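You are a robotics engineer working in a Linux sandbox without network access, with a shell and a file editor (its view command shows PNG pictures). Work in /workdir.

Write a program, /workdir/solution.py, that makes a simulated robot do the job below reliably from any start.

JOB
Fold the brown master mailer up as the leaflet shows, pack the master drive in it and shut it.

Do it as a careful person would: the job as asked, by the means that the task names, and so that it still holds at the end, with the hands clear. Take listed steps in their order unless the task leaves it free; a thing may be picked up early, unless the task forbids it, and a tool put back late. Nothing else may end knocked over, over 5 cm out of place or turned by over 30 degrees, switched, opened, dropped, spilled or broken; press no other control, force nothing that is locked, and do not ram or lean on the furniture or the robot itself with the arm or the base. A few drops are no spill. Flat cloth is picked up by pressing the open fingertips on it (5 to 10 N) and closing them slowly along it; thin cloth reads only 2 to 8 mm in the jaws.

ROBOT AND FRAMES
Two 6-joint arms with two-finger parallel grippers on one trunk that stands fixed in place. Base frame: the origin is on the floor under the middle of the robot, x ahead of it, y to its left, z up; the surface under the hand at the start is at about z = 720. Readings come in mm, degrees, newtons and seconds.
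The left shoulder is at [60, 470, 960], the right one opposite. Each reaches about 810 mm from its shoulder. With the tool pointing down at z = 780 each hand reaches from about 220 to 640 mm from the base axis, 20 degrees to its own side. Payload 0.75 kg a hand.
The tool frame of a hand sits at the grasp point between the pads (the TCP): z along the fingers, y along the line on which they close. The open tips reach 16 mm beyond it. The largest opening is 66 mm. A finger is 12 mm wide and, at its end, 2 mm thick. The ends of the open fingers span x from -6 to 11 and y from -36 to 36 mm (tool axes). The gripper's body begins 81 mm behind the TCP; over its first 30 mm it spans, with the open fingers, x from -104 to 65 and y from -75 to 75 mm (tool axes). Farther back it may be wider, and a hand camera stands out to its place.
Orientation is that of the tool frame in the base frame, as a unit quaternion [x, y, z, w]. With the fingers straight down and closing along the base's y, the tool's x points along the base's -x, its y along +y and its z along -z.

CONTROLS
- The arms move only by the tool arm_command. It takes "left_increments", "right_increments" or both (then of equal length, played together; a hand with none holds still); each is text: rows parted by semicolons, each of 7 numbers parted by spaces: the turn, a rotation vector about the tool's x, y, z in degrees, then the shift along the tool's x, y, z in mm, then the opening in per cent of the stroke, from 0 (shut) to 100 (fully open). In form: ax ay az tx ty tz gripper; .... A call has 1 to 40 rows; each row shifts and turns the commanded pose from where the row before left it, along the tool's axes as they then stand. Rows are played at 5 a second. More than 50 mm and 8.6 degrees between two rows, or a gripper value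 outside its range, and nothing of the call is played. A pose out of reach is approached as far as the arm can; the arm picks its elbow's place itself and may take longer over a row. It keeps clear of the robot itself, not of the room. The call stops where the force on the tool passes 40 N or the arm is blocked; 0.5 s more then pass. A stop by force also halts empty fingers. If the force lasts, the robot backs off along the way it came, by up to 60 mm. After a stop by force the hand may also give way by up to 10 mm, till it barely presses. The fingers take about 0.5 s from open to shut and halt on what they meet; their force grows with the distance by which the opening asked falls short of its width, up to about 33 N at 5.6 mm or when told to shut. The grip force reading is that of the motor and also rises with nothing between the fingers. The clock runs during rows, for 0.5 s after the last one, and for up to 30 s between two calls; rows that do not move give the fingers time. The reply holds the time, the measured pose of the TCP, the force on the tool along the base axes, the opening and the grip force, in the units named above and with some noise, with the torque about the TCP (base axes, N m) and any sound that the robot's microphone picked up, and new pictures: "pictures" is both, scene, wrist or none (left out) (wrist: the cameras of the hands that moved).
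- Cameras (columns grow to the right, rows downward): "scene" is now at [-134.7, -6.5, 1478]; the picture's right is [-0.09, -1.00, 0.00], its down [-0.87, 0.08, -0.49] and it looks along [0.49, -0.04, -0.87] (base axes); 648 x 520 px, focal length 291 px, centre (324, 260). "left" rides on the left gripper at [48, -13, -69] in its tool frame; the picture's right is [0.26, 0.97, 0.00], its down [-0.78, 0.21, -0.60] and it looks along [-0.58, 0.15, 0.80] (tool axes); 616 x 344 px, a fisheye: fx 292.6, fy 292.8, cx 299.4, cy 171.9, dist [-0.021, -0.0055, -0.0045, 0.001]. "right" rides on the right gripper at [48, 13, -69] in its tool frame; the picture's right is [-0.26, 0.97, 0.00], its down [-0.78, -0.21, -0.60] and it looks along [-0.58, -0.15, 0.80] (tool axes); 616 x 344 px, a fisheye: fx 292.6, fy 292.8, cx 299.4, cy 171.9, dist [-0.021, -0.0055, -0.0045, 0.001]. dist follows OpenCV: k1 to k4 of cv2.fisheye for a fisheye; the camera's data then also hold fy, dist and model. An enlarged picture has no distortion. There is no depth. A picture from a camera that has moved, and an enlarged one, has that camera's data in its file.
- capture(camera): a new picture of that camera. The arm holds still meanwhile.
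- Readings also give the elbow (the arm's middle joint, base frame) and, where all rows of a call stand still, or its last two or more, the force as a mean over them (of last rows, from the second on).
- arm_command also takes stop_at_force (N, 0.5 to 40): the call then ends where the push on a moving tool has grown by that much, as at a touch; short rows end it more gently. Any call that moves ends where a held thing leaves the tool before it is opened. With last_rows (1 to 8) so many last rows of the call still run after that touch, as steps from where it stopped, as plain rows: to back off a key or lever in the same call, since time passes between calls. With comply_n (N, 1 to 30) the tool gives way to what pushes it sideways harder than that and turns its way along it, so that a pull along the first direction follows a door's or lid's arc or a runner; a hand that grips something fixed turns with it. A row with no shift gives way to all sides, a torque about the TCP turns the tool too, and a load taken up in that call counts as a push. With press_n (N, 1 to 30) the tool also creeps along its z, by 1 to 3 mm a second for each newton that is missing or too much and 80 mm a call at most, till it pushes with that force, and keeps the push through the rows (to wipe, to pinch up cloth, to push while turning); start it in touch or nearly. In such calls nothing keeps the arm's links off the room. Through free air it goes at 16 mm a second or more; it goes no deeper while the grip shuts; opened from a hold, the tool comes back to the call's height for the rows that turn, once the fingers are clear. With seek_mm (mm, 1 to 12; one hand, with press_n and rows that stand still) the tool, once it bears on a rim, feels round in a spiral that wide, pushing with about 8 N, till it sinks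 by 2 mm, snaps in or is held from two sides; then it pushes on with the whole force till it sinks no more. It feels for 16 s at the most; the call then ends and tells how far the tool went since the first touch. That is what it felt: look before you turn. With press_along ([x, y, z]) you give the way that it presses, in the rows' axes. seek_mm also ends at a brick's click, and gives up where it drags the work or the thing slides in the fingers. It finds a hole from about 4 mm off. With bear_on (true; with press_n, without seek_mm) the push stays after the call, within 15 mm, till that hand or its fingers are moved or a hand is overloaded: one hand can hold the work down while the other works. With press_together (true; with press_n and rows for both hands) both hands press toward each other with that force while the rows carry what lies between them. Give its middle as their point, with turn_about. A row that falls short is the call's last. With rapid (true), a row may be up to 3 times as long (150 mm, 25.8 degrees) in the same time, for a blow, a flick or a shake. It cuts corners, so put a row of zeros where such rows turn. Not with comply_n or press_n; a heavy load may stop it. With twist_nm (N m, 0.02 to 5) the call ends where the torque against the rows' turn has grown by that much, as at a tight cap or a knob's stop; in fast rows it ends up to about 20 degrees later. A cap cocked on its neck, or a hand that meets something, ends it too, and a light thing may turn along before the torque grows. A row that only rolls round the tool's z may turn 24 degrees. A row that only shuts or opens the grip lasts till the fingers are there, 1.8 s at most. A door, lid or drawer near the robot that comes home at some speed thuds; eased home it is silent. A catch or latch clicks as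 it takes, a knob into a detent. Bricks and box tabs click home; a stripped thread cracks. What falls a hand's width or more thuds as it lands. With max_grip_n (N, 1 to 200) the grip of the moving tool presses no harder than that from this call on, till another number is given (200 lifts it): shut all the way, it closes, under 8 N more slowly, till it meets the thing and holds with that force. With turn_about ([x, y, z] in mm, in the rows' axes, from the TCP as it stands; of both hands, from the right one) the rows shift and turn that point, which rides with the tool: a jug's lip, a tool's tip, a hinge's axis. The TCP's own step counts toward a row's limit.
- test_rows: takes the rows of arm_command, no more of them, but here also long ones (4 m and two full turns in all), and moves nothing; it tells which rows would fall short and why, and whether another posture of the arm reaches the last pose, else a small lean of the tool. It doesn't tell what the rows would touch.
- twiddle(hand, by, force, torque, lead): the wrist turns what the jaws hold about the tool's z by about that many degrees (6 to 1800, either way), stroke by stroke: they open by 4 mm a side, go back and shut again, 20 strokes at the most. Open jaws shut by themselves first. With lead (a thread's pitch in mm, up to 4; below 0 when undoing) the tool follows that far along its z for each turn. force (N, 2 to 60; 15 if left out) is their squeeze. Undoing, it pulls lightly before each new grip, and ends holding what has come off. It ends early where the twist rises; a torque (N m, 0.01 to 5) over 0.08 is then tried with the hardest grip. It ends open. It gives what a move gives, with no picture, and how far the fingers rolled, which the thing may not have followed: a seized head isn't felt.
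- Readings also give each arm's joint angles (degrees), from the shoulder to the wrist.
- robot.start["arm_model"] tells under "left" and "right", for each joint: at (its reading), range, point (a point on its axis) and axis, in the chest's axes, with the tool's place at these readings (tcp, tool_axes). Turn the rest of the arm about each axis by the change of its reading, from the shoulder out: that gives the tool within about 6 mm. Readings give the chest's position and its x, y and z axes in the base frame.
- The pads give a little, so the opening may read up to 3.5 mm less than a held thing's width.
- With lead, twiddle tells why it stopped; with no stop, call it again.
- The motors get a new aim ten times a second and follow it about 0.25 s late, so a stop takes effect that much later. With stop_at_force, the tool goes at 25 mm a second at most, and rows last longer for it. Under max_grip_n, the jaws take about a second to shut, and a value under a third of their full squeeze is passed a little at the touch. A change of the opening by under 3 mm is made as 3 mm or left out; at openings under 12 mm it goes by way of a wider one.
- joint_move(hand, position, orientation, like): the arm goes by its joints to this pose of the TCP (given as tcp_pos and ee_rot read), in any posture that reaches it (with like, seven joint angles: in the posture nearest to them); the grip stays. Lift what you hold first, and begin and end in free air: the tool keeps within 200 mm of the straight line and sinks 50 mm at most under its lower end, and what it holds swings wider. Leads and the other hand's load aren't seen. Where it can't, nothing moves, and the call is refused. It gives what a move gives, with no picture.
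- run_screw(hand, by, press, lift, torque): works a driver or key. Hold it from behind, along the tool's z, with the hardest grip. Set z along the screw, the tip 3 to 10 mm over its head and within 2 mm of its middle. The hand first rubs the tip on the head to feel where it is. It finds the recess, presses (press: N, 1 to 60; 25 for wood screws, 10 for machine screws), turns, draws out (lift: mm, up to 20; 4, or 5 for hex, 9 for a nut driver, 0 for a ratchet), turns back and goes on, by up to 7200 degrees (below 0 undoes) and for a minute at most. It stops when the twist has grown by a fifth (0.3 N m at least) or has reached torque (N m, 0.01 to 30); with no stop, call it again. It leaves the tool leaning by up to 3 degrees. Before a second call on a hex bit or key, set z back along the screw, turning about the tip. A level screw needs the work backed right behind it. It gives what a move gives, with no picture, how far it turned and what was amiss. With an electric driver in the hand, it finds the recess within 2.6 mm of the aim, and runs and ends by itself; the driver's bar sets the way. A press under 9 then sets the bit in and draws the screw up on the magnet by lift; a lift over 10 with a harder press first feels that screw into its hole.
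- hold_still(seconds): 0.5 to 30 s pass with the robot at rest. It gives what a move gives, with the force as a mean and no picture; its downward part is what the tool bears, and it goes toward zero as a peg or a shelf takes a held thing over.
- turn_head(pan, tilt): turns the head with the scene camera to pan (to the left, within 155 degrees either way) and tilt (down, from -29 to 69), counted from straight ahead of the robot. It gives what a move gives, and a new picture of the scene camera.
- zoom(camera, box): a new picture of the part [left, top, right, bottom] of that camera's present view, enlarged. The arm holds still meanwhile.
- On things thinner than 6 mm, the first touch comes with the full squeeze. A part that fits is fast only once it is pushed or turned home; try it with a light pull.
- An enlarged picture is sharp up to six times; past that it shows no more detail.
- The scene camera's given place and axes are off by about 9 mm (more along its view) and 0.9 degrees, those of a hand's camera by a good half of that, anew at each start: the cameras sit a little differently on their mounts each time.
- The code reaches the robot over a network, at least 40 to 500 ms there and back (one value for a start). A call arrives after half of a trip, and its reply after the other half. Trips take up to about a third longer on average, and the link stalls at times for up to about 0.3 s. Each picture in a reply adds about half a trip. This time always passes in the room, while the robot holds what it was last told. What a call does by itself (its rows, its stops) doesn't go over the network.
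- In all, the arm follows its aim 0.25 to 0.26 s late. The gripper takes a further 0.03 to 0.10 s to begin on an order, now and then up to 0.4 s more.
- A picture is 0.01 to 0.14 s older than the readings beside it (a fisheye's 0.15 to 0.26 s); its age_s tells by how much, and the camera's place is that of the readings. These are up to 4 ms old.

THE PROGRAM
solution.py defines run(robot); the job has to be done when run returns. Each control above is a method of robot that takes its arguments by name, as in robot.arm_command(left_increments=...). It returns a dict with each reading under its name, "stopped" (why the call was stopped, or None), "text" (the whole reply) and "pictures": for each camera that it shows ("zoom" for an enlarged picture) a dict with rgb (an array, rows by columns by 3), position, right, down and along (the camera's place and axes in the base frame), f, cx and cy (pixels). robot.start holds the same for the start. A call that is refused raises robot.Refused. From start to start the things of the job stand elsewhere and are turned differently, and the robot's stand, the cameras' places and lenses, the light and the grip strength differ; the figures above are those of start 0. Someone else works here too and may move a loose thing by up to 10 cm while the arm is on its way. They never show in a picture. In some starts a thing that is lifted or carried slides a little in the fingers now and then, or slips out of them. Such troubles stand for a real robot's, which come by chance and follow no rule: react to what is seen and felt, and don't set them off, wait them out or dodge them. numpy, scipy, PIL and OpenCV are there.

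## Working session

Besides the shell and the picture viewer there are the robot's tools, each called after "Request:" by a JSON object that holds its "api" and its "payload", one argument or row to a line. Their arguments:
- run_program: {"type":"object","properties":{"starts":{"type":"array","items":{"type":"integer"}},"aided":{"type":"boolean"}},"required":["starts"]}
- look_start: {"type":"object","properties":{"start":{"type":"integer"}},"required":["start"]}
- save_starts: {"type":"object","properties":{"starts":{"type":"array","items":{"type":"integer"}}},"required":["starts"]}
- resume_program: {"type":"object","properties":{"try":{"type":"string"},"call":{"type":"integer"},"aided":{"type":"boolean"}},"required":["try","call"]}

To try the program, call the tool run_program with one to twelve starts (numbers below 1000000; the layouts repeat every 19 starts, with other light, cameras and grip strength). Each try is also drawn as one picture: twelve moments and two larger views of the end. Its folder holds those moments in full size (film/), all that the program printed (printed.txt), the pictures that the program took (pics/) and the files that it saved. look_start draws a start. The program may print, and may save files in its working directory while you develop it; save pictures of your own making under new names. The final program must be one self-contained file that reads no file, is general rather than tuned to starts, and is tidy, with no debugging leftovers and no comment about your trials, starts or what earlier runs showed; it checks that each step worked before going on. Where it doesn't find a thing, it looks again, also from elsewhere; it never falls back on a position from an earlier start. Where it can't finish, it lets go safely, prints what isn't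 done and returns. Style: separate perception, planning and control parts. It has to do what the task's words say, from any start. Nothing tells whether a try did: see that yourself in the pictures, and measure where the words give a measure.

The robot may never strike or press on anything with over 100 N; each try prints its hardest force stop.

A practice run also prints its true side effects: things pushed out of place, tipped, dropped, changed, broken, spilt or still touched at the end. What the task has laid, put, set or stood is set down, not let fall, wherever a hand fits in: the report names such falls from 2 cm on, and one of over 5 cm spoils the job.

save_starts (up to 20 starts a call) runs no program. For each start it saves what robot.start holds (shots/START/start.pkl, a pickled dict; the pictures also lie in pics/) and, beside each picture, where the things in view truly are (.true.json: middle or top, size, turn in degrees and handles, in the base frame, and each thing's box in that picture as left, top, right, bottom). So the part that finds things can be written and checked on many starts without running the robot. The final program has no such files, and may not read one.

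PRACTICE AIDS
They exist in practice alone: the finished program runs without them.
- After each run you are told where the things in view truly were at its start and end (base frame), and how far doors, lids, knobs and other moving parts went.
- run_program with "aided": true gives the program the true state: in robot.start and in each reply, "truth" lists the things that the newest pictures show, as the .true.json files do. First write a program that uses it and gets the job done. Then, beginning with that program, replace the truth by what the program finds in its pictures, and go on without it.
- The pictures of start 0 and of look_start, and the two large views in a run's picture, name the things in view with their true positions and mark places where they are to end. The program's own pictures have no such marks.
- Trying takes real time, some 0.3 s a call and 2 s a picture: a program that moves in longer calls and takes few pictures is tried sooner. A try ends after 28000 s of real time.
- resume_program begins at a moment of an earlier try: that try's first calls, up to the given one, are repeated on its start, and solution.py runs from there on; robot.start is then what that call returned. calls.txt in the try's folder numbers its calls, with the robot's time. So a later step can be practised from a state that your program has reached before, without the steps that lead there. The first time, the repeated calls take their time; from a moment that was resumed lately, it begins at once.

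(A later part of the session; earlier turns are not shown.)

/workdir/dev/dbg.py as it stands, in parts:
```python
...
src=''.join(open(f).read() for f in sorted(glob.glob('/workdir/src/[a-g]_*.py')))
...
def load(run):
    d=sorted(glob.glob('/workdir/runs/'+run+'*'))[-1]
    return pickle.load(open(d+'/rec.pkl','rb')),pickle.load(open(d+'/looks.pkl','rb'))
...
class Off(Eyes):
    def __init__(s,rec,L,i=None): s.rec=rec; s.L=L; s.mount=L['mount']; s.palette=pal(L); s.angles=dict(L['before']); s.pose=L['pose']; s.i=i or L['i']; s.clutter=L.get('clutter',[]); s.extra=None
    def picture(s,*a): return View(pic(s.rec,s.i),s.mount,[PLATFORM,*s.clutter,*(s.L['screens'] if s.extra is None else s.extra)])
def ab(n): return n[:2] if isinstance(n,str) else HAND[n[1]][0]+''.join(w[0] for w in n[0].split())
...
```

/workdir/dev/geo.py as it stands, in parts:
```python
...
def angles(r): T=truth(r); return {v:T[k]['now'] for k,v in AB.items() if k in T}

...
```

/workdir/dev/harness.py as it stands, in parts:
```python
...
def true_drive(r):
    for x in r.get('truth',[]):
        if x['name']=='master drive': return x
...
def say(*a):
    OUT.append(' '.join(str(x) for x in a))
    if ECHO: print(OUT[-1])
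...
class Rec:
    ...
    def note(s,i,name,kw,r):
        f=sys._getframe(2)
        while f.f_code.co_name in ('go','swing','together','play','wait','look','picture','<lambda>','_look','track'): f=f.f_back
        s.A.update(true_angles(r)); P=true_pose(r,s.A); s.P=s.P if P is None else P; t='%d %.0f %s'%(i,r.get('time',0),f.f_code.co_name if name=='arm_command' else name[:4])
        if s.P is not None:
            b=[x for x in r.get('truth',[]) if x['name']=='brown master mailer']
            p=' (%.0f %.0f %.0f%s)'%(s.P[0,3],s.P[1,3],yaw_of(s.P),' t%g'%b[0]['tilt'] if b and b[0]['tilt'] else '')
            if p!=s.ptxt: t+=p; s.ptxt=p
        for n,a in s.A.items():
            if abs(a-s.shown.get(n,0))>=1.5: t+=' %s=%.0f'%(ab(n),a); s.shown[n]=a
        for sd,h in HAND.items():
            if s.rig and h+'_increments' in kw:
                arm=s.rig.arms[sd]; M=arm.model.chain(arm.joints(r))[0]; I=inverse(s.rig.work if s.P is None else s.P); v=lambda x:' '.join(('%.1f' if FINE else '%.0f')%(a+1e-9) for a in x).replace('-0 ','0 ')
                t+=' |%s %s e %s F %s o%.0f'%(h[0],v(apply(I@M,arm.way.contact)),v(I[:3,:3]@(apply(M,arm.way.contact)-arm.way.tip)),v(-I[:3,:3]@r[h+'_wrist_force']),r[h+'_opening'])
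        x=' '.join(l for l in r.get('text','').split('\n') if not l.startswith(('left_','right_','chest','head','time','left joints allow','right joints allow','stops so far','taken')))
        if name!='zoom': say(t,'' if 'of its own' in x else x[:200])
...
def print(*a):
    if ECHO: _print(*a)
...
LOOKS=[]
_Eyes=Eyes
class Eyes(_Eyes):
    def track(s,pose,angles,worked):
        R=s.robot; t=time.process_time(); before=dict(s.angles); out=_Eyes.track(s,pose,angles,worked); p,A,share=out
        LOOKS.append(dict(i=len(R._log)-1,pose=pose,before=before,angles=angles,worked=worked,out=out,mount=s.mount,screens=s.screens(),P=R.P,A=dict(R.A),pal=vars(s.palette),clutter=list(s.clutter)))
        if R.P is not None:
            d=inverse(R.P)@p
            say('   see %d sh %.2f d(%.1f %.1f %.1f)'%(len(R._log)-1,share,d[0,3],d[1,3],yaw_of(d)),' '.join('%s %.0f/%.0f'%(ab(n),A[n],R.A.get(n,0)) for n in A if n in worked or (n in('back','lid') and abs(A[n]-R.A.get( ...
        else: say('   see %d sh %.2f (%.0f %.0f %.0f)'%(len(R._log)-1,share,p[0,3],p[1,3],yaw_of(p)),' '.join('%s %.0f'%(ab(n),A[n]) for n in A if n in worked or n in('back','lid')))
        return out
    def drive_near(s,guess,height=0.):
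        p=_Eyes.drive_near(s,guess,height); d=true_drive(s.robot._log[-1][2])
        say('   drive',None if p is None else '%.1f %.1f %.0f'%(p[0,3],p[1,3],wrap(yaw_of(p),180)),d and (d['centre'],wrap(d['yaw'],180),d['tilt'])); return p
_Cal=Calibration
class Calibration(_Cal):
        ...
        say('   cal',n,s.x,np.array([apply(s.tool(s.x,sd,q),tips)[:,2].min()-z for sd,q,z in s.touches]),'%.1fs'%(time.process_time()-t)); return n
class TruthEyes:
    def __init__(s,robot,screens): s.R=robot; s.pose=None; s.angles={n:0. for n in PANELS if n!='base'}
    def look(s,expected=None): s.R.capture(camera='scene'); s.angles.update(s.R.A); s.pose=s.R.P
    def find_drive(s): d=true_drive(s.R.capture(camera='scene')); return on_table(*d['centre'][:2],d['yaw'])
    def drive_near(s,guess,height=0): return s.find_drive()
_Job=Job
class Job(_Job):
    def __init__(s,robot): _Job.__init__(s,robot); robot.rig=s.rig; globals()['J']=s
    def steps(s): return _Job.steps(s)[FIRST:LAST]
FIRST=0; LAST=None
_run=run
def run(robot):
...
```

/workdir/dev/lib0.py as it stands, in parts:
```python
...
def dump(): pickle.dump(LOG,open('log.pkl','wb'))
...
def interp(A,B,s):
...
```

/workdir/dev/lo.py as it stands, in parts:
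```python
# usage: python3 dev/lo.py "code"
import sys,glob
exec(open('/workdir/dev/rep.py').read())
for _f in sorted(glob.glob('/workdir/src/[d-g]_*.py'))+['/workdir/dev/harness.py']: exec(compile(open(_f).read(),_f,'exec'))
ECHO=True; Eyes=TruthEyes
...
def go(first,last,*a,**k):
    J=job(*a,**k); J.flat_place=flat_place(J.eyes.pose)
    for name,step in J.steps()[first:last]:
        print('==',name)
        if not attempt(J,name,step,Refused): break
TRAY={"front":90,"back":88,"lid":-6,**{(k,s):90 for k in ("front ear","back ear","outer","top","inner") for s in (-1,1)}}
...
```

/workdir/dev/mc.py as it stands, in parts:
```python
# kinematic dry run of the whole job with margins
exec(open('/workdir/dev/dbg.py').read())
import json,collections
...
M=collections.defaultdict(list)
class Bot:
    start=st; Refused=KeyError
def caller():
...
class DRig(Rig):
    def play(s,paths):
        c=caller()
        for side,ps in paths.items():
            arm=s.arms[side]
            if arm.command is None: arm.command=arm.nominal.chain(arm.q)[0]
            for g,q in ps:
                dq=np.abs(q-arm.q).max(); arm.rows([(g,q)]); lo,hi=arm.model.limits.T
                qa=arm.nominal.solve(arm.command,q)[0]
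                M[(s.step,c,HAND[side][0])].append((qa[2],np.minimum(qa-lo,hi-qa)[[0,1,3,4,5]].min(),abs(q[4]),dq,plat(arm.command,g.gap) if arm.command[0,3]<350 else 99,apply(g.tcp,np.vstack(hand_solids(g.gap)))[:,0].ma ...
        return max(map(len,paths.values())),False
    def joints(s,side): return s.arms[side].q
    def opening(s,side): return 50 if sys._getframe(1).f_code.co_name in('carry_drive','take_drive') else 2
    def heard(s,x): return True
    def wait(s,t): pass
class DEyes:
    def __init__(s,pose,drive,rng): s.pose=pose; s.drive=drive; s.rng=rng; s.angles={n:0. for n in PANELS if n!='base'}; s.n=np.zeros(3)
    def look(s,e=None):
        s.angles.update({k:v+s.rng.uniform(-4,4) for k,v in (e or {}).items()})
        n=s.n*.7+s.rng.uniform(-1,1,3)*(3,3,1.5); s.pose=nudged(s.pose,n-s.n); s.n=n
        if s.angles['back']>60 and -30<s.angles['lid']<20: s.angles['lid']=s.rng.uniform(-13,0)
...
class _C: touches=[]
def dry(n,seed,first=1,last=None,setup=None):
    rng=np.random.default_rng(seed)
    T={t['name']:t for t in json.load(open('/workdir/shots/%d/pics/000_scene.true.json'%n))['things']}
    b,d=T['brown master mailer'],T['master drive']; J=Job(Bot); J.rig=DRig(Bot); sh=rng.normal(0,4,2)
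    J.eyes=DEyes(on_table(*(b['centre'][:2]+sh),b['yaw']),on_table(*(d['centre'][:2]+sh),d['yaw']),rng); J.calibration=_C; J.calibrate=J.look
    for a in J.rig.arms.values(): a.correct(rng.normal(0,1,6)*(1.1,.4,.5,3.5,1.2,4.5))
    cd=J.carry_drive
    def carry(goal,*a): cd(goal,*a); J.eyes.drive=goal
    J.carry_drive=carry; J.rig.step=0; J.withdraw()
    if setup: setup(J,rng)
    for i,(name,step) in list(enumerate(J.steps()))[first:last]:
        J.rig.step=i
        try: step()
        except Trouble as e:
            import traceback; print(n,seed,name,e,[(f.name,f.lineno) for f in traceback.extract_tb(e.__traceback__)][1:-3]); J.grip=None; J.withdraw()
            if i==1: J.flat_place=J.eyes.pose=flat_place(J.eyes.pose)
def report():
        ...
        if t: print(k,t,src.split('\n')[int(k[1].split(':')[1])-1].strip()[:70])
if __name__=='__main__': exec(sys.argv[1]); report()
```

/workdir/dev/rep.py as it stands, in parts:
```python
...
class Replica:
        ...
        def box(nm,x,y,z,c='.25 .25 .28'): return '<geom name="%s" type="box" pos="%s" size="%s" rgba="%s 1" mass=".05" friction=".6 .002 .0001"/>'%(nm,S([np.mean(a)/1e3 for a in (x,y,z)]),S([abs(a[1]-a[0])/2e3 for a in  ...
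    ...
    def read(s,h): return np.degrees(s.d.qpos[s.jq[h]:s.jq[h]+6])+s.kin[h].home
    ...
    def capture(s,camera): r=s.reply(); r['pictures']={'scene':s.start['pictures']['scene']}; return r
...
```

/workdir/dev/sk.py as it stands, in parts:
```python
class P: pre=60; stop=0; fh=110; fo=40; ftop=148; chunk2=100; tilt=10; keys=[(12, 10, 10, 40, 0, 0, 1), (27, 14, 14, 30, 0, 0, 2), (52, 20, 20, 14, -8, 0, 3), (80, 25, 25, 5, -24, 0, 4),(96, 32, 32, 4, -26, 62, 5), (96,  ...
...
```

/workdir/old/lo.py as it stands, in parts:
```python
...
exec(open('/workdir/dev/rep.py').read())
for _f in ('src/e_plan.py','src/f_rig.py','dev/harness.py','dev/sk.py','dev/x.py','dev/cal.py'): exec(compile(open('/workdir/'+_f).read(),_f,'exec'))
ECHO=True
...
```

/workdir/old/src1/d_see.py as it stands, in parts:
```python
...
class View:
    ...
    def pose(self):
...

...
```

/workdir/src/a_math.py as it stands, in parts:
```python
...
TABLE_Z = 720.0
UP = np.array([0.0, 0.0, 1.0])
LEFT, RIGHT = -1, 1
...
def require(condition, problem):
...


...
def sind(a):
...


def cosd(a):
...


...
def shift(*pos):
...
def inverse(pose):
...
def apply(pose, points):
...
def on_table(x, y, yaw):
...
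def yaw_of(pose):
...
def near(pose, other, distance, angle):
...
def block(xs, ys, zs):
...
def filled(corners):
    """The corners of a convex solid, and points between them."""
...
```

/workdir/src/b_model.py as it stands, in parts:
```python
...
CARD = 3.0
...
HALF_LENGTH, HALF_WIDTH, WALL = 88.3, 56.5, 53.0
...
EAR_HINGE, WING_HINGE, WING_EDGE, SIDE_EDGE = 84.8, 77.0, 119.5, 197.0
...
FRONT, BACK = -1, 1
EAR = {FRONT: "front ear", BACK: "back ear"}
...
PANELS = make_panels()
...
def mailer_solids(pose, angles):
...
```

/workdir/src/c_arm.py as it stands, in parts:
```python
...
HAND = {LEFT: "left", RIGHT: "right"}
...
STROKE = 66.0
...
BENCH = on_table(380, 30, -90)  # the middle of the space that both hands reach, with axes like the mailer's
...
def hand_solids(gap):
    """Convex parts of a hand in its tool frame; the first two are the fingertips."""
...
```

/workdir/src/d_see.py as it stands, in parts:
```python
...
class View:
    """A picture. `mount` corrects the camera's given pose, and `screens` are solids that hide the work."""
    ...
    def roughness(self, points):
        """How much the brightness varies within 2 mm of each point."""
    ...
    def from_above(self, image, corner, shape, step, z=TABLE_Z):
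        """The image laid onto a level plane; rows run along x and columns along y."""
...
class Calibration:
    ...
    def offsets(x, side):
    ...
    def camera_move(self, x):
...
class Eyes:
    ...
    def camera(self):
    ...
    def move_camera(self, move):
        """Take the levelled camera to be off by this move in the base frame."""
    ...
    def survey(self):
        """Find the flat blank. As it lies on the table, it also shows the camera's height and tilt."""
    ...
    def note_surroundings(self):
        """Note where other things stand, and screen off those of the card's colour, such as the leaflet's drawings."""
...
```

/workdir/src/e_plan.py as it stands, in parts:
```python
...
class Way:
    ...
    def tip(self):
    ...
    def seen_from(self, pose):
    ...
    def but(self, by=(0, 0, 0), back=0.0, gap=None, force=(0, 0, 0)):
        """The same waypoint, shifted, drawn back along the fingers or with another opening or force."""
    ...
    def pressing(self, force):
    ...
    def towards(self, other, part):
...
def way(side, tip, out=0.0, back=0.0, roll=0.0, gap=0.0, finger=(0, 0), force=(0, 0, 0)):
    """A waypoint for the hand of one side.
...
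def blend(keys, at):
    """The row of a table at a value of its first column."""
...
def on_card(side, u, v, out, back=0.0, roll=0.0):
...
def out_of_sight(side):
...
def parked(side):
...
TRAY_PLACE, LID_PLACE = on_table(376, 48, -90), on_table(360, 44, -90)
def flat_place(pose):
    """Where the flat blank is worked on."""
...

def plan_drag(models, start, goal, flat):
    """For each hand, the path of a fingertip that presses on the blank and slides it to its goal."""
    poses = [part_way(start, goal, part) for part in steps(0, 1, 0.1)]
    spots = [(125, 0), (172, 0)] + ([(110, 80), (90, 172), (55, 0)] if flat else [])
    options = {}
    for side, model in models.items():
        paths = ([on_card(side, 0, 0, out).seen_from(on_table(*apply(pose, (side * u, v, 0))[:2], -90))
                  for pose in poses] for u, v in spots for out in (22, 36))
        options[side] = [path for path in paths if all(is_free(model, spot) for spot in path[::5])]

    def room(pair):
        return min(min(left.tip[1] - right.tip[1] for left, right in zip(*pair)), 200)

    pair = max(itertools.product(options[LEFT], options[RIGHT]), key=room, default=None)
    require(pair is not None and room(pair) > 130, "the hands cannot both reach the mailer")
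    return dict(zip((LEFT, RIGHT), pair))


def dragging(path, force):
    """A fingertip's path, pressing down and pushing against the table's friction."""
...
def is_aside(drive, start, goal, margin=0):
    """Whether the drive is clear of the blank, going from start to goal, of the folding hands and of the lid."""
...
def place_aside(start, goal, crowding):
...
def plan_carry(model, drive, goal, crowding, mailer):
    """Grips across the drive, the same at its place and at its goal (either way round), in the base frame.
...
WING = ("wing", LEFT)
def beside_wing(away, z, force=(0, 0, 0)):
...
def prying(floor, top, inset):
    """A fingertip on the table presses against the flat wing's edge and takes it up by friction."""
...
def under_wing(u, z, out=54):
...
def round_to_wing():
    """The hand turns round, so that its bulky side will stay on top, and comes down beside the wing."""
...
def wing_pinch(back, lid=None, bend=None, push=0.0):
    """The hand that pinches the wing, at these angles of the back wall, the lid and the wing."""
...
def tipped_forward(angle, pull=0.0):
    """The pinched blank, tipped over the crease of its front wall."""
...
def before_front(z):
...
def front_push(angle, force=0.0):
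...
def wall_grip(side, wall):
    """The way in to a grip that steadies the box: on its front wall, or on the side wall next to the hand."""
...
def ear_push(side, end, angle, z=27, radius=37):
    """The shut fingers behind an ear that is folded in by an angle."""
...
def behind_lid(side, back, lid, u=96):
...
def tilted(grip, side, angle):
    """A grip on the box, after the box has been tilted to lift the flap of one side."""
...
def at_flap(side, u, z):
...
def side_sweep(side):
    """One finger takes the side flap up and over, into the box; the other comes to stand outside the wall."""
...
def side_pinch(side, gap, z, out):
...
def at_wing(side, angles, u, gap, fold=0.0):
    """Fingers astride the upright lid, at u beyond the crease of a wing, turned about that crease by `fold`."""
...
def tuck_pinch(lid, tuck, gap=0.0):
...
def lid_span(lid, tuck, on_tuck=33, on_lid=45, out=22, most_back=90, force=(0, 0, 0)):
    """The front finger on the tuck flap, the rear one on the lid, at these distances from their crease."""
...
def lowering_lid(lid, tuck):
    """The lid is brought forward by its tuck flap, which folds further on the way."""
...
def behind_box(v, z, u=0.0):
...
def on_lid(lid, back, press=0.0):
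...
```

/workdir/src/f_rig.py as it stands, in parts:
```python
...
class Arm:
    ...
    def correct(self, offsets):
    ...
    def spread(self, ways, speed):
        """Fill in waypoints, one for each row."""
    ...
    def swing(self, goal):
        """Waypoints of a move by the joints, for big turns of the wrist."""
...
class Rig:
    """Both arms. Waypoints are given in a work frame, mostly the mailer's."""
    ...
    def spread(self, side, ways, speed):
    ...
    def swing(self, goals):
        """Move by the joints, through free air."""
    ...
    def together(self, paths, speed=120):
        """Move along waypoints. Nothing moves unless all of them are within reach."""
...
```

```bash
cd /workdir; cat > src/g_job.py <<'EOF'


# ======================================================================
# Control: the job
# ======================================================================


class Job:
    """Each step starts from what the camera shows and ends with a check, so that it can be tried again."""

    TRIES = 3

    def __init__(self, robot):
        self.rig = Rig(robot)
        self.eyes = Eyes(robot, self.rig.solids)
        self.mishaps = Trouble, robot.Refused
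        self.calibration = None
        self.place = None  # where the mailer is being worked on
        self.grip = None  # the hand that steadies the box, and the wall that it holds
        self.locked = set()  # the sides whose tabs have clicked

    def steps(self):
        return [
            ("finding the mailer and the hands", self.get_bearings),
            ("laying the blank out", self.lay_out),
            ("raising the back wall", self.back_wall),
            ("raising the front wall", self.front_wall),
            ("folding the left ears in", lambda: self.ears(LEFT)),
            ("folding the right ears in", lambda: self.ears(RIGHT)),
            ("rolling the right side wall in", lambda: self.side_wall(RIGHT)),
            ("rolling the left side wall in", lambda: self.side_wall(LEFT)),
            ("folding the left wing", lambda: self.wing(LEFT)),
            ("folding the right wing", lambda: self.wing(RIGHT)),
            ("folding the tuck flap", self.tuck),
            ("packing the drive", self.pack),
            ("shutting the lid", self.shut),
        ]

    def attempt(self, name, step):
        for tried in range(self.TRIES):
            try:
                if tried and self.place is not None:
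                    self.look()
                self.bring_back()
                step()
                return True
            except self.mishaps as trouble:
                print(f"{name}: {trouble}")
                self.free_hands()
        return False

    # ---- Shared moves

    def look(self):
        self.eyes.look()
        self.rig.work = self.eyes.pose

    def look_again(self):
        """Just before a touch: the mailer has to be where it was."""
        before = self.eyes.pose
        self.look()
        require(near(before, self.eyes.pose, 15, 8), "the mailer has moved")

    def angle(self, name):
        return self.eyes.angles[name]

    @property
    def lid(self):
        """The lid's angle from upright."""
        return self.angle("back") + self.angle("lid") - 90

    @property
    def models(self):
        return {side: arm.model for side, arm in self.rig.arms.items()}

    def withdraw(self, *sides):
        self.rig.swing({side: out_of_sight(side).seen_from(inverse(self.rig.work)) for side in sides or HAND})

    def free_hands(self):
        """From anywhere: stop pressing, let go, draw back along the fingers and move away."""
        rig = self.rig
        self.grip, rig.work = None, BENCH

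        def draw_back(side):
            here, opening = rig.way(side).but(), rig.opening(side)
            loose = here.but(gap=min(STROKE, max(here.gap, opening + 24))) if opening > 1 else here
            rig.go(side, here, loose, loose, speed=60)
            rig.go(side, loose.but(back=50), speed=60)

        def rise(side):
            here = rig.way(side)
            rig.go(side, here.but(by=(side * max(0, 150 - side * here.tip[0]), 0, max(0, 150 - here.tip[2]))))

        for side, move in itertools.product(HAND, (draw_back, rise, self.withdraw)):
            try:
                move(side)
            except self.mishaps as trouble:
                print(f"clearing the {HAND[side]} hand: {trouble}")

    def hold(self, spot, side, force):
        self.rig.go(side, spot.but(by=18 * UP))
        self.rig.go(side, spot, spot.pressing(force), speed=30)

    def unhold(self, side):
        here = self.rig.way(side)
        self.rig.go(side, here.but(), here.but(by=5 * UP), here.but(by=20 * UP))

    def steady(self, side, wall="front"):
        """Have the box held by a wall."""
        rig = self.rig
        if self.grip == (side, wall):
            return
        self.let_go()
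        far, close, grip = wall_grip(side, wall)
        rig.swing({side: far, -side: parked(-side)})
        self.look_again()
        rig.go(side, close, grip, grip.but(gap=0), grip.but(gap=0), grip.but(gap=0).pressing(5), speed=80)
        self.grip = side, wall
        require(rig.opening(side) > 1, "the fingers missed the wall")
        self.look()

    def let_go(self):
        if self.grip:
            side = self.grip[0]
            here = self.rig.way(side).but()
            far, close, grip = wall_grip(*self.grip)
            self.grip = None
            self.rig.go(side, here, here.but(gap=36), here.but(gap=36),
                        *[here.but(by=spot.tip - grip.tip, gap=36) for spot in (close, far)])

    def slide(self, goal, *sides):
        """Slide the mailer to another place on the table, with the hands as they are on it."""
        held = {side: [self.rig.way(side).but()] for side in sides}
        self.rig.work = goal
        self.rig.together(held, speed=45)
        self.eyes.pose = self.place = goal
        if self.grip:
            self.rig.go(self.grip[0], self.rig.way(self.grip[0]).pressing(5))

    def bring_back(self):
        """If the mailer has been pushed well off its place, slide it back by its flat side flaps or by a wall."""
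        if self.place is None or near(self.place, self.eyes.pose, 25, 8):
            return
        self.let_go()
        self.withdraw()
        if self.angle(("outer", RIGHT)) < 20:
            self.drag(self.place)
        else:
            side = LEFT if self.eyes.pose[1, 3] > self.place[1, 3] - 30 else RIGHT
            self.steady(side, "side" if side in self.locked else "front")
            self.slide(self.place, side)
            self.let_go()
        self.withdraw()
        self.look()
        require(near(self.place, self.eyes.pose, 25, 8), "the mailer is not back in its place")

    # ---- Finding and laying out

    def get_bearings(self):
        rig, eyes = self.rig, self.eyes
        rig.work = np.eye(4)
        self.withdraw()
        eyes.survey()
        self.calibration = Calibration({side: arm.nominal for side, arm in rig.arms.items()}, eyes.camera.pose)
        for spots in zip(*map(showing_fingers, HAND)):
            rig.swing(dict(zip(HAND, spots)))
            view = eyes.picture((spots[0].tip + spots[1].tip) / 2 + 15 * UP, 175)
            self.calibration.sights += [(side, rig.joints(side), view) for side in HAND]
        self.withdraw()
        self.calibration.fit(26)
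        self.calibrate()
        eyes.note_surroundings()

    def calibrate(self):
        fit = self.calibration
        require(fit.fit(7) >= 5, "the fingertips are not clearly seen")
        for side, arm in self.rig.arms.items():
            arm.correct(fit.offsets(fit.x, side))
        self.eyes.move_camera(fit.camera_move(fit.x))
        self.look()

    def lay_out(self):
        """Put the drive aside if it is in the way, and slide the blank to where both hands can fold it."""
        rig, eyes = self.rig, self.eyes
        self.look()
        goal = flat_place(eyes.pose)
        if not is_aside(eyes.find_drive(), eyes.pose, goal):
            self.carry_drive(place_aside(eyes.pose, goal, eyes.crowding))
            require(is_aside(eyes.find_drive(), eyes.pose, goal), "the drive is still in the way")
            self.look()
        self.drag(goal)
        self.feel_card({side: on_card(side, side * 80, 150, 40) for side in HAND})
        rig.together({side: [rig.way(side).but(), rig.way(side).but(by=60 * UP)] for side in HAND})
        self.calibrate()
        self.place = goal

    def feel_card(self, spots):
        """Press on the flat card, which also tells how high the fingertips truly are."""
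        rig = self.rig
        rig.swing({side: spot.but(by=70 * UP) for side, spot in spots.items()})
        self.look_again()
        rig.together({side: [spot.but(by=15 * UP)] for side, spot in spots.items()})
        rig.together({side: [spot, spot.pressing(8), spot.pressing(8)] for side, spot in spots.items()}, speed=30)
        self.calibration.touches += [(side, rig.joints(side), TABLE_Z + CARD - 1) for side in spots]

    def drag(self, goal):
        rig, eyes = self.rig, self.eyes
        for _ in range(3):
            paths = plan_drag(self.models, eyes.pose, goal, self.angle("back") < 20)
            self.feel_card({side: path[0].seen_from(inverse(rig.work)) for side, path in paths.items()})
            rig.work = np.eye(4)
            paths = {side: [spot.but(by=(rig.tip(side)[2] - spot.tip[2]) * UP) for spot in path]
                     for side, path in paths.items()}
            rig.together({side: dragging(path, 9) for side, path in paths.items()}, speed=60)
            rig.together({side: [path[-1].pressing(force) for force in (6, 4, 2, 1, 0)] + [path[-1].but(by=5 * UP)]
                          for side, path in paths.items()}, speed=20)
            rig.together({side: [path[-1].but(by=70 * UP)] for side, path in paths.items()})
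            eyes.pose = goal
            self.look()
            if near(goal, eyes.pose, 8, 3):
                break
        require(near(goal, eyes.pose, 16, 6), "the blank does not follow the fingers")

    def carry_drive(self, goal, route=()):
        """Carry the drive to a goal, low over the table; `route` holds the shifts from the goal to pass on the way."""
        rig, eyes = self.rig, self.eyes
        drive = eyes.find_drive()
        pick, place = plan_carry(self.models[RIGHT], drive, goal, eyes.crowding,
                                 np.vstack(mailer_solids(eyes.pose, eyes.angles)))
        rig.work = np.eye(4)
        rig.swing({RIGHT: pick.but(by=110 * UP)})
        rig.go(RIGHT, pick.but(by=45 * UP))
        seen = eyes.drive_near(drive)
        require(seen is not None and near(drive, seen, 4, 5), "the drive has moved")
        rig.go(RIGHT, pick, pick.but(gap=0), pick.but(gap=0), speed=60)
        seen = eyes.drive_near(drive)
        require(self.holds_drive() and (seen is None or near(drive, seen, 10, 15)), "the fingers missed the drive")
        try:
            self.set_down([pick.but(by=17 * UP), *[place.but(by=goal[:3, :3] @ by) for by in route]], place)
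        except self.mishaps:
            if self.holds_drive():
                self.set_down([rig.way(RIGHT).but(by=20 * UP), pick.but(by=(WALL + 32) * UP)], pick)
            raise
        self.withdraw(RIGHT)

    def holds_drive(self):
        return 46 < self.rig.opening(RIGHT) < 57 and self.rig.way(RIGHT).gap == 0

    def set_down(self, route, place):
        rig = self.rig
        rig.go(RIGHT, *[spot.but(gap=0) for spot in (*route, place.but(by=17 * UP))], speed=100)
        require(self.holds_drive(), "the drive has slipped out of the fingers")
        rig.go(RIGHT, place.but(gap=0), place.but(gap=0).pressing(4), speed=20)
        rig.go(RIGHT, *[place.but(by=z * UP, gap=gap) for z, gap in ((0, 62), (0, 62), (25, 62), (62, 50), (105, 50))],
               speed=80)

    # ---- Folding the tray

    def back_wall(self):
        rig, eyes = self.rig, self.eyes
        holder = on_card(RIGHT, 62, -23, 41, -8, 87)
        if self.angle("back") < 20:
            self.pry_wing()
            rig.go(LEFT, beside_wing(10, 25), *round_to_wing())
            self.unhold(RIGHT)
            self.hold(holder, RIGHT, 16)
            self.look()
            rig.go(LEFT, under_wing(-122, 3), under_wing(-96, 3), speed=40)
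            pinch = wing_pinch(4, 3)
            rig.go(LEFT, *[rig.way(LEFT).towards(pinch, part) for part in steps(0.125, 1, 0.125)], pinch, pinch)
        else:
            pinch = wing_pinch(self.angle("back"), self.angle("lid"))
            rig.swing({LEFT: pinch.but(back=60, gap=STROKE), RIGHT: holder.but(by=(30, -20, 90))})
            self.look_again()
            self.hold(holder, RIGHT, 16)
            rig.go(LEFT, pinch.but(gap=STROKE), pinch, pinch, speed=60)
        require(rig.opening(LEFT) > 1, "the fingers missed the wing")
        eyes.expect({"back": 47, "lid": 5, WING: 30})
        rig.go(LEFT, *[wing_pinch(angle, push=2) for angle in steps(self.angle("back") + 8, 85, 7)],
               *[wing_pinch(angle, 0) for angle in steps(80, 50, 10)], speed=70)
        self.unhold(RIGHT)
        self.look()
        self.slide(folding_place(self.place), LEFT, RIGHT)
        self.look()
        self.crease_back()
        self.crease_front()

    def pry_wing(self):
        rig = self.rig
        holder = on_card(RIGHT, 58, 170, 42, -15, 90)
        rig.swing({LEFT: beside_wing(8, 100), RIGHT: holder.but(by=100 * UP)})
        self.look_again()
        self.hold(holder, RIGHT, 19)
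        self.look()
        holder = rig.way(RIGHT)
        for _ in range(3):
            if self.angle(WING) >= 18:
                break
            rig.go(LEFT, beside_wing(7, 40), beside_wing(7, 15))
            rig.go(LEFT, beside_wing(7, 0), beside_wing(7, -1).pressing(5), speed=25)
            floor = rig.tip(LEFT)[2]
            first = prying(floor, 32, 0.5)
            self.eyes.expect({WING: 32})
            for path in (first + [first[-1].but(), beside_wing(3, 16), beside_wing(5, floor + 2)],
                         prying(floor, 54, 2)):
                path = rig.spread(LEFT, path, 18)
                rig.together({LEFT: path, RIGHT: [holder.but(force=holder.force - spot.force * (0.6, 0.6, 0))
                                                  for spot in path]})
            rig.go(LEFT, rig.way(LEFT).but(), beside_wing(14, 30))
            self.look()
        require(self.angle(WING) >= 18, "the wing does not lift")

    def crease_back(self):
        """Fold the back wall well past upright, so that it springs back to upright, and straighten the lid on it."""
        rig = self.rig
        self.hold(on_card(RIGHT, 76, -97, 45, -15), RIGHT, 24)
        self.eyes.expect({"back": 82, "lid": -3, WING: 2, (EAR[BACK], LEFT): -12, (EAR[BACK], RIGHT): -12})
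        rig.go(LEFT, *[wing_pinch(angle, 8, push=3.5) for angle in steps(60, 155, 7)], speed=70)
        rig.wait(8)
        rig.go(LEFT, *[wing_pinch(angle, 0) for angle in steps(155, 92, 10)],
               *[wing_pinch(92, -angle, 0, angle / 9) for angle in steps(0, 42, 7)], wing_pinch(86, -8, 0), speed=70)
        self.unhold(RIGHT)
        require(rig.opening(LEFT) > 1, "the wing slipped out of the fingers")
        self.look()

    def crease_front(self):
        """Tip the blank over the pinned front wall, which then stands off the table for a finger to get under."""
        rig = self.rig
        self.hold(on_card(RIGHT, 70, -72, 45, -16), RIGHT, 20)
        self.eyes.expect({"front": 20})
        rig.go(LEFT, *[tipped_forward(angle, 3) for angle in steps(0, 60, 6)], speed=60)
        rig.wait(2)
        rig.go(LEFT, *[tipped_forward(angle) for angle in steps(60, 22, 8)], speed=80)
        rig.go(LEFT, tipped_forward(22).but(gap=40), tipped_forward(22).but(gap=40, back=50))
        here = rig.way(RIGHT)
        rig.go(RIGHT, here.but(), here.but(by=14 * UP), speed=12)
        rig.go(RIGHT, here.but(by=(10, 0, 50)), way(RIGHT, (135, -60, 70), 45, -10))
        self.look()
        require(self.angle("back") > 65, "the back wall does not stay up")
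        require(self.angle("front") > 10, "the front wall does not lift")

    def front_wall(self):
        rig = self.rig
        holder = on_card(RIGHT, 110, 9, 40)
        rig.swing({LEFT: way(LEFT, (-100, -50, 130), 10, -10, -80, STROKE), RIGHT: holder.but(by=(25, -30, 66))})
        self.look_again()
        self.hold(holder, RIGHT, 20)
        self.look()
        self.eyes.expect({"front": 87, (EAR[FRONT], LEFT): -9, (EAR[FRONT], RIGHT): -9})
        rig.go(LEFT, before_front(110).but(by=(0, 10, 0)), before_front(75), before_front(5), speed=160)
        rig.go(LEFT, *[front_push(angle, np.interp(angle, (8, 30, 120, 150), (0, 4, 6, 10)))
                       for angle in steps(8, 148, 8)], speed=40)
        rig.wait(8)
        rig.go(LEFT, *[front_push(angle, max(0, (angle - 90) / 9)) for angle in steps(145, 75, 10)],
               front_push(75).but(by=(0, -5, 60)), speed=60)
        self.unhold(RIGHT)
        rig.go(LEFT, rig.way(LEFT).but(by=(-170, 0, 30)), speed=200)
        self.look()
        self.eyes.measure_by_edge("front")
        require(self.angle("front") > 65, "the front wall does not stay up")

    def ears(self, side):
        rig, eyes = self.rig, self.eyes
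        self.steady(-side)
        for end in (FRONT, BACK):
            name = EAR[end], side
            if end == FRONT:
                eyes.measure_by_edge(name)
            if self.angle(name) > 60:
                continue
            eyes.expect({name: 85, "back": min(self.angle("back"), 74 if end == BACK else 90)})
            rig.go(side, ear_push(side, end, -42, 75, 45), ear_push(side, end, -42, radius=42), speed=150)
            last = ear_push(side, end, 168).but(force=(0, 3 * end, 0))
            rig.go(side, *[ear_push(side, end, angle) for angle in steps(-25, 160, 10)], last, last, last, speed=70)
            rig.go(side, *[ear_push(side, end, angle) for angle in steps(160, 70, 15)],
                   ear_push(side, end, 70, 70, 45), way(side, (side * 160, 0, 85), 50))
            self.look()
            if end == FRONT:
                eyes.measure_by_edge(name)
            require(self.angle(name) > 60, f"the {EAR[end]} does not stay in")

    def side_wall(self, side):
        if side not in self.locked:
            self.steady(-side)
            if self.angle("back") < 80:
                self.right_back_wall(side)
            clicks = self.rig.clicks
            self.eyes.expect({(name, side): 90 for name in ("outer", "top", "inner")})
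            if self.angle(("outer", side)) < 75:
                self.roll_side(side)
            else:
                self.rig.go(side, side_pinch(side, 46, 90, 6), side_pinch(side, 46, 40, 6), speed=60)
            self.seat_tabs(side, clicks)
            self.look()
        require(side in self.locked, "the tabs have not clicked into their slots")
        require(self.angle(("outer", side)) > 70, "the side wall does not stay up")

    def right_back_wall(self, side):
        """Folding the ears has bent the back wall outward; it has to be upright before they are locked in."""
        rig, lid = self.rig, self.angle("lid")
        self.eyes.expect({"back": 88})
        rig.go(side, behind_lid(side, 85, lid, 160), behind_lid(side, 60, lid, 150), behind_lid(side, 60, lid),
               speed=150)
        rig.go(side, behind_lid(side, 80, lid), behind_lid(side, 95, lid), speed=50)
        rig.go(side, behind_lid(side, 80, lid), behind_lid(side, 80, lid, 170), speed=150)
        self.look()

    def roll_side(self, side):
        """The steadying hand tilts the box, so that a finger gets under the side flap and can take it up and over."""
        rig = self.rig
        held = rig.way(-side)
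        rig.go(side, at_flap(side, SIDE_EDGE + 12, 70), at_flap(side, SIDE_EDGE + 12, 9))
        rig.go(-side, tilted(held, side, 0), tilted(held, side, 10), speed=30)
        rig.go(side, at_flap(side, SIDE_EDGE - 18, 9), speed=60)
        rig.together({-side: rig.spread(-side, [tilted(held, side, 0), held], 12),
                      side: rig.spread(side, [at_flap(side, SIDE_EDGE - 20, 16)], 8)})
        rig.go(side, *side_sweep(side), speed=45)
        if side == RIGHT:
            self.slide(TRAY_PLACE, LEFT, RIGHT)

    def seat_tabs(self, side, clicks):
        """Pinch the double wall and rock the hand till the tabs click."""
        rig = self.rig
        rig.go(side, *[side_pinch(side, gap, z, 6) for gap, z in ((40, 30), (28, 31), (16, 32), (0, 32), (0, 32))],
               speed=20)
        for up, down in ((12, -14), (10, -18)):
            rig.go(side, *[side_pinch(side, 0, 31, up)] * 2, *[side_pinch(side, 0, 30, down)] * 2, speed=25)
            if rig.clicks > clicks:
                self.locked.add(side)
                break
        loose = rig.way(side).but(gap=30)
        rig.go(side, loose, loose, loose.but(back=60), loose.but(by=(side * 80, 0, 20), back=60), parked(side))

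    # ---- The lid and the drive

    def wing(self, side):
        """Fold a wing by hand, then squeeze it flat against the lid so that it stays at a right angle."""
        rig, eyes, name = self.rig, self.eyes, ("wing", side)
        self.steady(-side, "front" if side == LEFT else "side")
        if side == RIGHT:
            self.slide(LID_PLACE, LEFT)
            self.look()

        def at(u, gap, fold=0.0, back=0.0):
            return at_wing(side, eyes.angles, u, gap, fold).but(back=back)

        rig.swing({side: at(50, STROKE, back=60)})
        start = self.angle(name)
        if start < 46:
            eyes.expect({name: 57})
            rig.go(side, at(22, STROKE, start, 40), at(22, STROKE, start), at(22, 0, start), at(22, 0, start), speed=90)
            require(rig.opening(side) > 1, "the fingers missed the wing")
            rig.go(side, *[at(22, 0, angle) for angle in steps(start, 108, 8)], *[at(22, 0, 108)] * 8, speed=90)
            rig.go(side, *[at(22, 0, angle) for angle in steps(108, 60, 10)], at(22, 30, 60), at(22, 30, 60, 50),
                   at(55, 56, back=60))
            self.look()
        eyes.expect({name: 100})
        rig.go(side, at(45, 56))
        rig.go(side, at(10, 56), at(-14, 56), at(-22, 46), at(-24, 24), at(-24, 0), at(-24, 0), speed=40)
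        rig.wait(2)
        rig.go(side, at(-24, 24), at(-20, 40), at(10, 46), at(55, 56, back=30), speed=60)
        self.look()
        require(self.angle(name) > 80, "the wing does not stay folded")

    def tuck(self):
        rig = self.rig
        self.steady(LEFT, "side")
        lid, tuck = self.lid, self.angle("tuck")
        astride, pinch = tuck_pinch(lid, tuck, STROKE), tuck_pinch(lid, tuck)
        rig.swing({RIGHT: astride.but(by=(60, 0, 0), back=60)})
        rig.go(RIGHT, astride.but(back=50), astride, pinch, pinch, speed=80)
        require(rig.opening(RIGHT) > 1, "the fingers missed the tuck flap")
        self.eyes.expect({"lid": -43, "tuck": 67})
        rig.go(RIGHT, *[tuck_pinch(*blend([(0, lid, tuck), (1, -80, 120)], part)) for part in steps(0, 1, 0.08)],
               speed=70)
        rig.wait(4)
        loose = tuck_pinch(-45, 68, 40)
        rig.go(RIGHT, *[tuck_pinch(*blend([(0, -80, 120), (1, -45, 68)], part)) for part in steps(0, 1, 0.2)],
               loose, loose.but(back=60), speed=70)
        rig.go(RIGHT, loose.but(by=(110, -30, 20), back=60))
        self.look()
        require(self.angle("tuck") > 48, "the tuck flap does not stay folded")

    def pack(self):
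        eyes = self.eyes
        self.let_go()
        self.withdraw()
        self.look()
        if not eyes.drive_is_inside():
            high = WALL + 32
            self.carry_drive(eyes.pose @ shift(0, 1, CARD), [(165, -6, 14), (165, -6, high), (0, -6, high), (0, 0, WALL)])
            self.look()
            require(eyes.drive_is_inside(), "the drive is not in the box")

    def shut(self):
        """The right hand brings the lid down and tucks its flap in, while the left one backs the box."""
        rig, eyes = self.rig, self.eyes
        lid, tuck = min(self.lid, 25), self.angle("tuck")
        path = lowering_lid(lid, tuck)
        ready = path[0].but(by=18 * np.array([0, cosd(lid + tuck), sind(lid + tuck)]))
        rig.swing({RIGHT: ready.but(by=(130, -40, 10))})
        self.look_again()
        eyes.expect({"lid": 45, "tuck": 93})
        rig.go(RIGHT, ready.but(by=(70, 0, 10)), ready)
        rig.go(RIGHT, *path, speed=50)
        rig.swing({LEFT: behind_box(15, 90, -170)})
        self.look()
        eyes.expect({"lid": 90, "tuck": 90, ("wing", LEFT): 92, ("wing", RIGHT): 92})
        rig.go(LEFT, behind_box(26, 70, -100), behind_box(26, 30), behind_box(24, 10))
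        rig.go(LEFT, behind_box(12, 8), behind_box(12, 3), behind_box(12, 3).pressing(14), speed=25)
        rig.go(RIGHT, *[lid_span(*angles, force=(0, 4, -3)) for angles in [(52, 116)] * 5 + [(62, 116), (71, 114)]],
               speed=20)
        rig.go(RIGHT, on_lid(73, -4, 5), on_lid(80, 8, 7), on_lid(89, 10, 9), speed=20)
        rig.wait(4)
        rig.go(RIGHT, on_lid(90, 10).but(by=5 * UP), speed=20)
        here = rig.way(LEFT)
        rig.together({RIGHT: [on_lid(90, 10).but(by=70 * UP), on_lid(90, 0).but(by=(170, 0, 90))],
                      LEFT: [here.but(by=by) for by in ((0, 0, 0), (0, 15, 10), (0, 20, 80), (-170, 0, 110))]})
        self.withdraw()
        rig.wait(3)
        self.look()
        require(self.lid > 75 and eyes.top_is_even(), "the lid does not stay shut")


def run(robot):
    job = Job(robot)
    todo = job.steps()
    for done, (name, step) in enumerate(todo):
        if not job.attempt(name, step):
            print("Not done: " + ", ".join(name for name, _ in todo[done:]))
            return
    print("The mailer is folded, packed and shut.")
EOF
python3 - <<'EOF'
def sub(f,a,b,n=1):
    s=open(f).read(); assert s.count(a)>=1,(f,a); assert n==0 or s.count(a)==n,(f,a,s.count(a)); open(f,'w').write(s.replace(a,b))
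sub('src/e_plan.py','''def plan_drag(''','''def folding_place(pose):
    """Farther from the robot, where there is room to work on the front wall."""
    return on_table(384, pose[1, 3], -90)


def plan_drag(''')
H='dev/harness.py'
s=open(H).read(); i=s.index('class Eyes(_Eyes):'); j=s.index('    def drive_near(s,guess,height=0.):')
s=s[:i]+'''class Eyes(_Eyes):
    def track(s,pose):
        R=s.robot; before=dict(s.angles); worked=dict(s.expected); out=_Eyes.track(s,pose); share,p,A,_=out
        LOOKS.append(dict(i=len(R._log)-1,pose=pose,before=before,angles={**before,**worked},worked=worked,out=(p,A,share),mount=s.mount,screens=s.screens(),P=R.P,A=dict(R.A),pal=vars(s.palette),clutter=list(s.clutter)))
        if R.P is not None:
            d=inverse(R.P)@p
            say('   see %d sh %.2f d(%.1f %.1f %.1f)'%(len(R._log)-1,share,d[0,3],d[1,3],yaw_of(d)),' '.join('%s %.0f/%.0f'%(ab(n),A[n],R.A.get(n,0)) for n in A if n in worked or (n in('back','lid') and abs(A[n]-R.A.get(n,0))>3)))
        else: say('   see %d sh %.2f (%.0f %.0f %.0f)'%(len(R._log)-1,share,p[0,3],p[1,3],yaw_of(p)),' '.join('%s %.0f'%(ab(n),A[n]) for n in A if n in worked or n in('back','lid')))
        return out
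    def measure_by_edge(s,name): _Eyes.measure_by_edge(s,name); say('   edge',ab(name),s.angles[name],s.robot.A.get(name))
    def top_is_even(s):
        r=_Eyes.top_is_even(s); say('   even',r,[round(float(s.view.roughness(apply(s.pose,block(steps(u-4,u+4,2),steps(-42,42,1),[WALL+CARD]))).reshape(5,-1).mean(0).max()),2) for u in (-64,64)]); return r
'''+s[j:]
i=s.index('class TruthEyes:'); j=s.index('_Job=Job')
s=s[:i]+'''class TruthEyes:
    def __init__(s,robot,screens): s.R=robot; s.pose=None; s.angles={n:0. for n in PANELS if n!='base'}
    def look(s): s.R.capture(camera='scene'); s.angles.update(s.R.A); s.pose=s.R.P
    def expect(s,a): pass
    def measure_by_edge(s,n): pass
    def top_is_even(s): return True
    def crowding(s,p): return 0
    def find_drive(s): d=true_drive(s.R.capture(camera='scene')); return on_table(*d['centre'][:2],d['yaw'])
    def drive_near(s,guess,height=0): return s.find_drive()
    drive_is_inside=_Eyes.drive_is_inside
'''+s[j:]
s=s.replace("'<lambda>','_look','track')","'<lambda>','_look','track','looking_round')")
open(H,'w').write(s)
sub('dev/lo.py',"J.flat_place=flat_place(J.eyes.pose)","J.place=J.eyes.pose if first>1 else None; J.locked={s for s in HAND if J.angle(('inner',s))>80}")
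sub('dev/lo.py',"attempt(J,name,step,Refused)","J.attempt(name,step)")
sub('dev/dbg.py',"s.extra=None","s.extra=None; s.expected=dict(L['worked'])")
M='dev/mc.py'
sub(M,"    def heard(s,x): return True\n","")
sub(M,"""    def look(s,e=None):
        s.angles.update({k:v+s.rng.uniform(-4,4) for k,v in (e or {}).items()})""","""    e={}; inside=False
    def expect(s,e): s.e={**s.e,**e}
    def measure_by_edge(s,n): pass
    def top_is_even(s): return True
    def crowding(s,p): return int((clear(p)[0]<10).sum())
    def drive_is_inside(s): return s.inside
    def look(s):
        s.angles.update({k:v+s.rng.uniform(-4,4) for k,v in s.e.items()}); s.e={}""")
sub(M,"in('carry_drive','take_drive')","=='holds_drive'")
sub(M,"def carry(goal,*a): cd(goal,*a); J.eyes.drive=goal","def carry(goal,*a):\n        NOW['drive']=None; cd(goal,*a); J.eyes.drive=goal; J.eyes.inside=bool(a); NOW['drive']=None if a else goal\n    NOW.update(n=n,drive=J.eyes.drive)")
sub(M,"J.flat_place=J.eyes.pose=flat_place","J.place=J.eyes.pose=flat_place")
sub(M,"        c=caller()\n","        c=caller(); s.clicks+=1\n")
sub(M,"np.vstack(hand_solids(g.gap)))[:,0].max()))","np.vstack(hand_solids(g.gap)))[:,0].max()))\n                if side==RIGHT or g.tip[0]>430:\n                    P=apply(g.tcp,HP(g.gap))\n                    for nm,d in zip(('mic','leaflet','drive'),clear(P)): C[(s.step,c,HAND[side][0],nm)].append((d.min(),NOW['n']))")
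sub(M,"class Bot:","""C=collections.defaultdict(list); NOW={}
SL=json.load(open('/workdir/dev/sleeves.json'))
import functools
@functools.lru_cache(None)
def _hp(g): return np.unique(np.vstack([filled(p) for p in hand_solids(g)]).round(),axis=0)
def HP(g): return _hp(round(g/11)*11)
def clear(P):
    x,y=SL[NOW['n']]; P=P-(0,0,720)
    def cyl(cx,cy,r,h): d=np.stack([np.hypot(P[:,0]-cx,P[:,1]-cy)-r,P[:,2]-h],1); return np.where((d<0).all(1),d.max(1),np.linalg.norm(np.maximum(d,0),axis=1))
    mic=np.min([cyl(x,y,23,107),cyl(x-92,y-3,22,50),cyl(x-172,y-5,27,67),cyl(x-55,y-135,60,15),cyl(x-55,y-135,22,152)],axis=0)
    lf=np.where((P[:,1]<y+72)|(P[:,1]>y+305),((x+160+P[:,2]*.73)-P[:,0])*.8,99)
    dr=np.array([99.])
    if NOW['drive'] is not None: d=np.abs(apply(inverse(NOW['drive']),P+(0,0,720))-(0,0,10))-(48,27,11); dr=np.where((d<0).all(1),d.max(1),np.linalg.norm(np.maximum(d,0),axis=1))
    return mic,lf,dr
class Bot:""")
sub(M,"if __name__","""    for k,v in sorted(C.items(),key=lambda kv:kv[0][0]):
        if min(v)[0]<15: print(k,'%.0f'%min(v)[0],sorted({n for d,n in v if d<15}),src.split('\\n')[int(k[1].split(':')[1])-1].strip()[:60])
if __name__""")
EOF
cat > /tmp/sl.py <<'EOF'
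exec(open('/workdir/dev/dbg.py').read())
import json
out=[]
for n in range(19):
    st=pickle.load(open('/workdir/shots/%d/start.pkl'%n,'rb')); p=st['pictures']['scene']; v=View(p,np.eye(4))
    T={t['name']:t for t in json.load(open('/workdir/shots/%d/pics/000_scene.true.json'%n))['things']}
    R=v.from_above(v.redness,(300,-520),(300,360),1); Lt=v.from_above(v.light,(300,-520),(300,360),1)
    m=np.uint8((R<-0.55)&(Lt>30)); k,lab,stats,cen=cv2.connectedComponentsWithStats(m); b=1+stats[1:,4].argmax(); xs,ys=np.nonzero(lab==b); x0=xs.min(); y0=ys[xs<x0+20].mean()
    O=v.from_above(v.redness,(150,-400),(450,500),1); k,lab,stats,cen=cv2.connectedComponentsWithStats(np.uint8(cv2.morphologyEx(np.uint8(O>0.62),cv2.MORPH_CLOSE,np.ones((31,31)))))
    out.append((float(x0+300+23),float(y0-520))); print(n,np.round(out[-1]),end='; ')
json.dump(out,open('/workdir/dev/sleeves.json','w'))
EOF
python3 /tmp/sl.py
```

```text
0 [ 514. -455.]; 1 [ 561. -373.]; 2 [ 502. -441.]; 3 [ 462. -350.]; 4 [ 496. -511.]; 5 [ 453. -451.]; 6 [ 445. -287.]; 7 [ 447. -390.]; 8 [ 562. -341.]; 9 [ 420. -344.]; 10 [ 442. -236.]; 11 [ 446. -302.]; 12 [ 524. -377.]; 13 [ 455. -341.]; 14 [ 463. -436.]; 15 [ 403. -246.]; 16 [ 401. -284.]; 17 [ 405. -287.]; 18 [ 549. -270.]; 
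```

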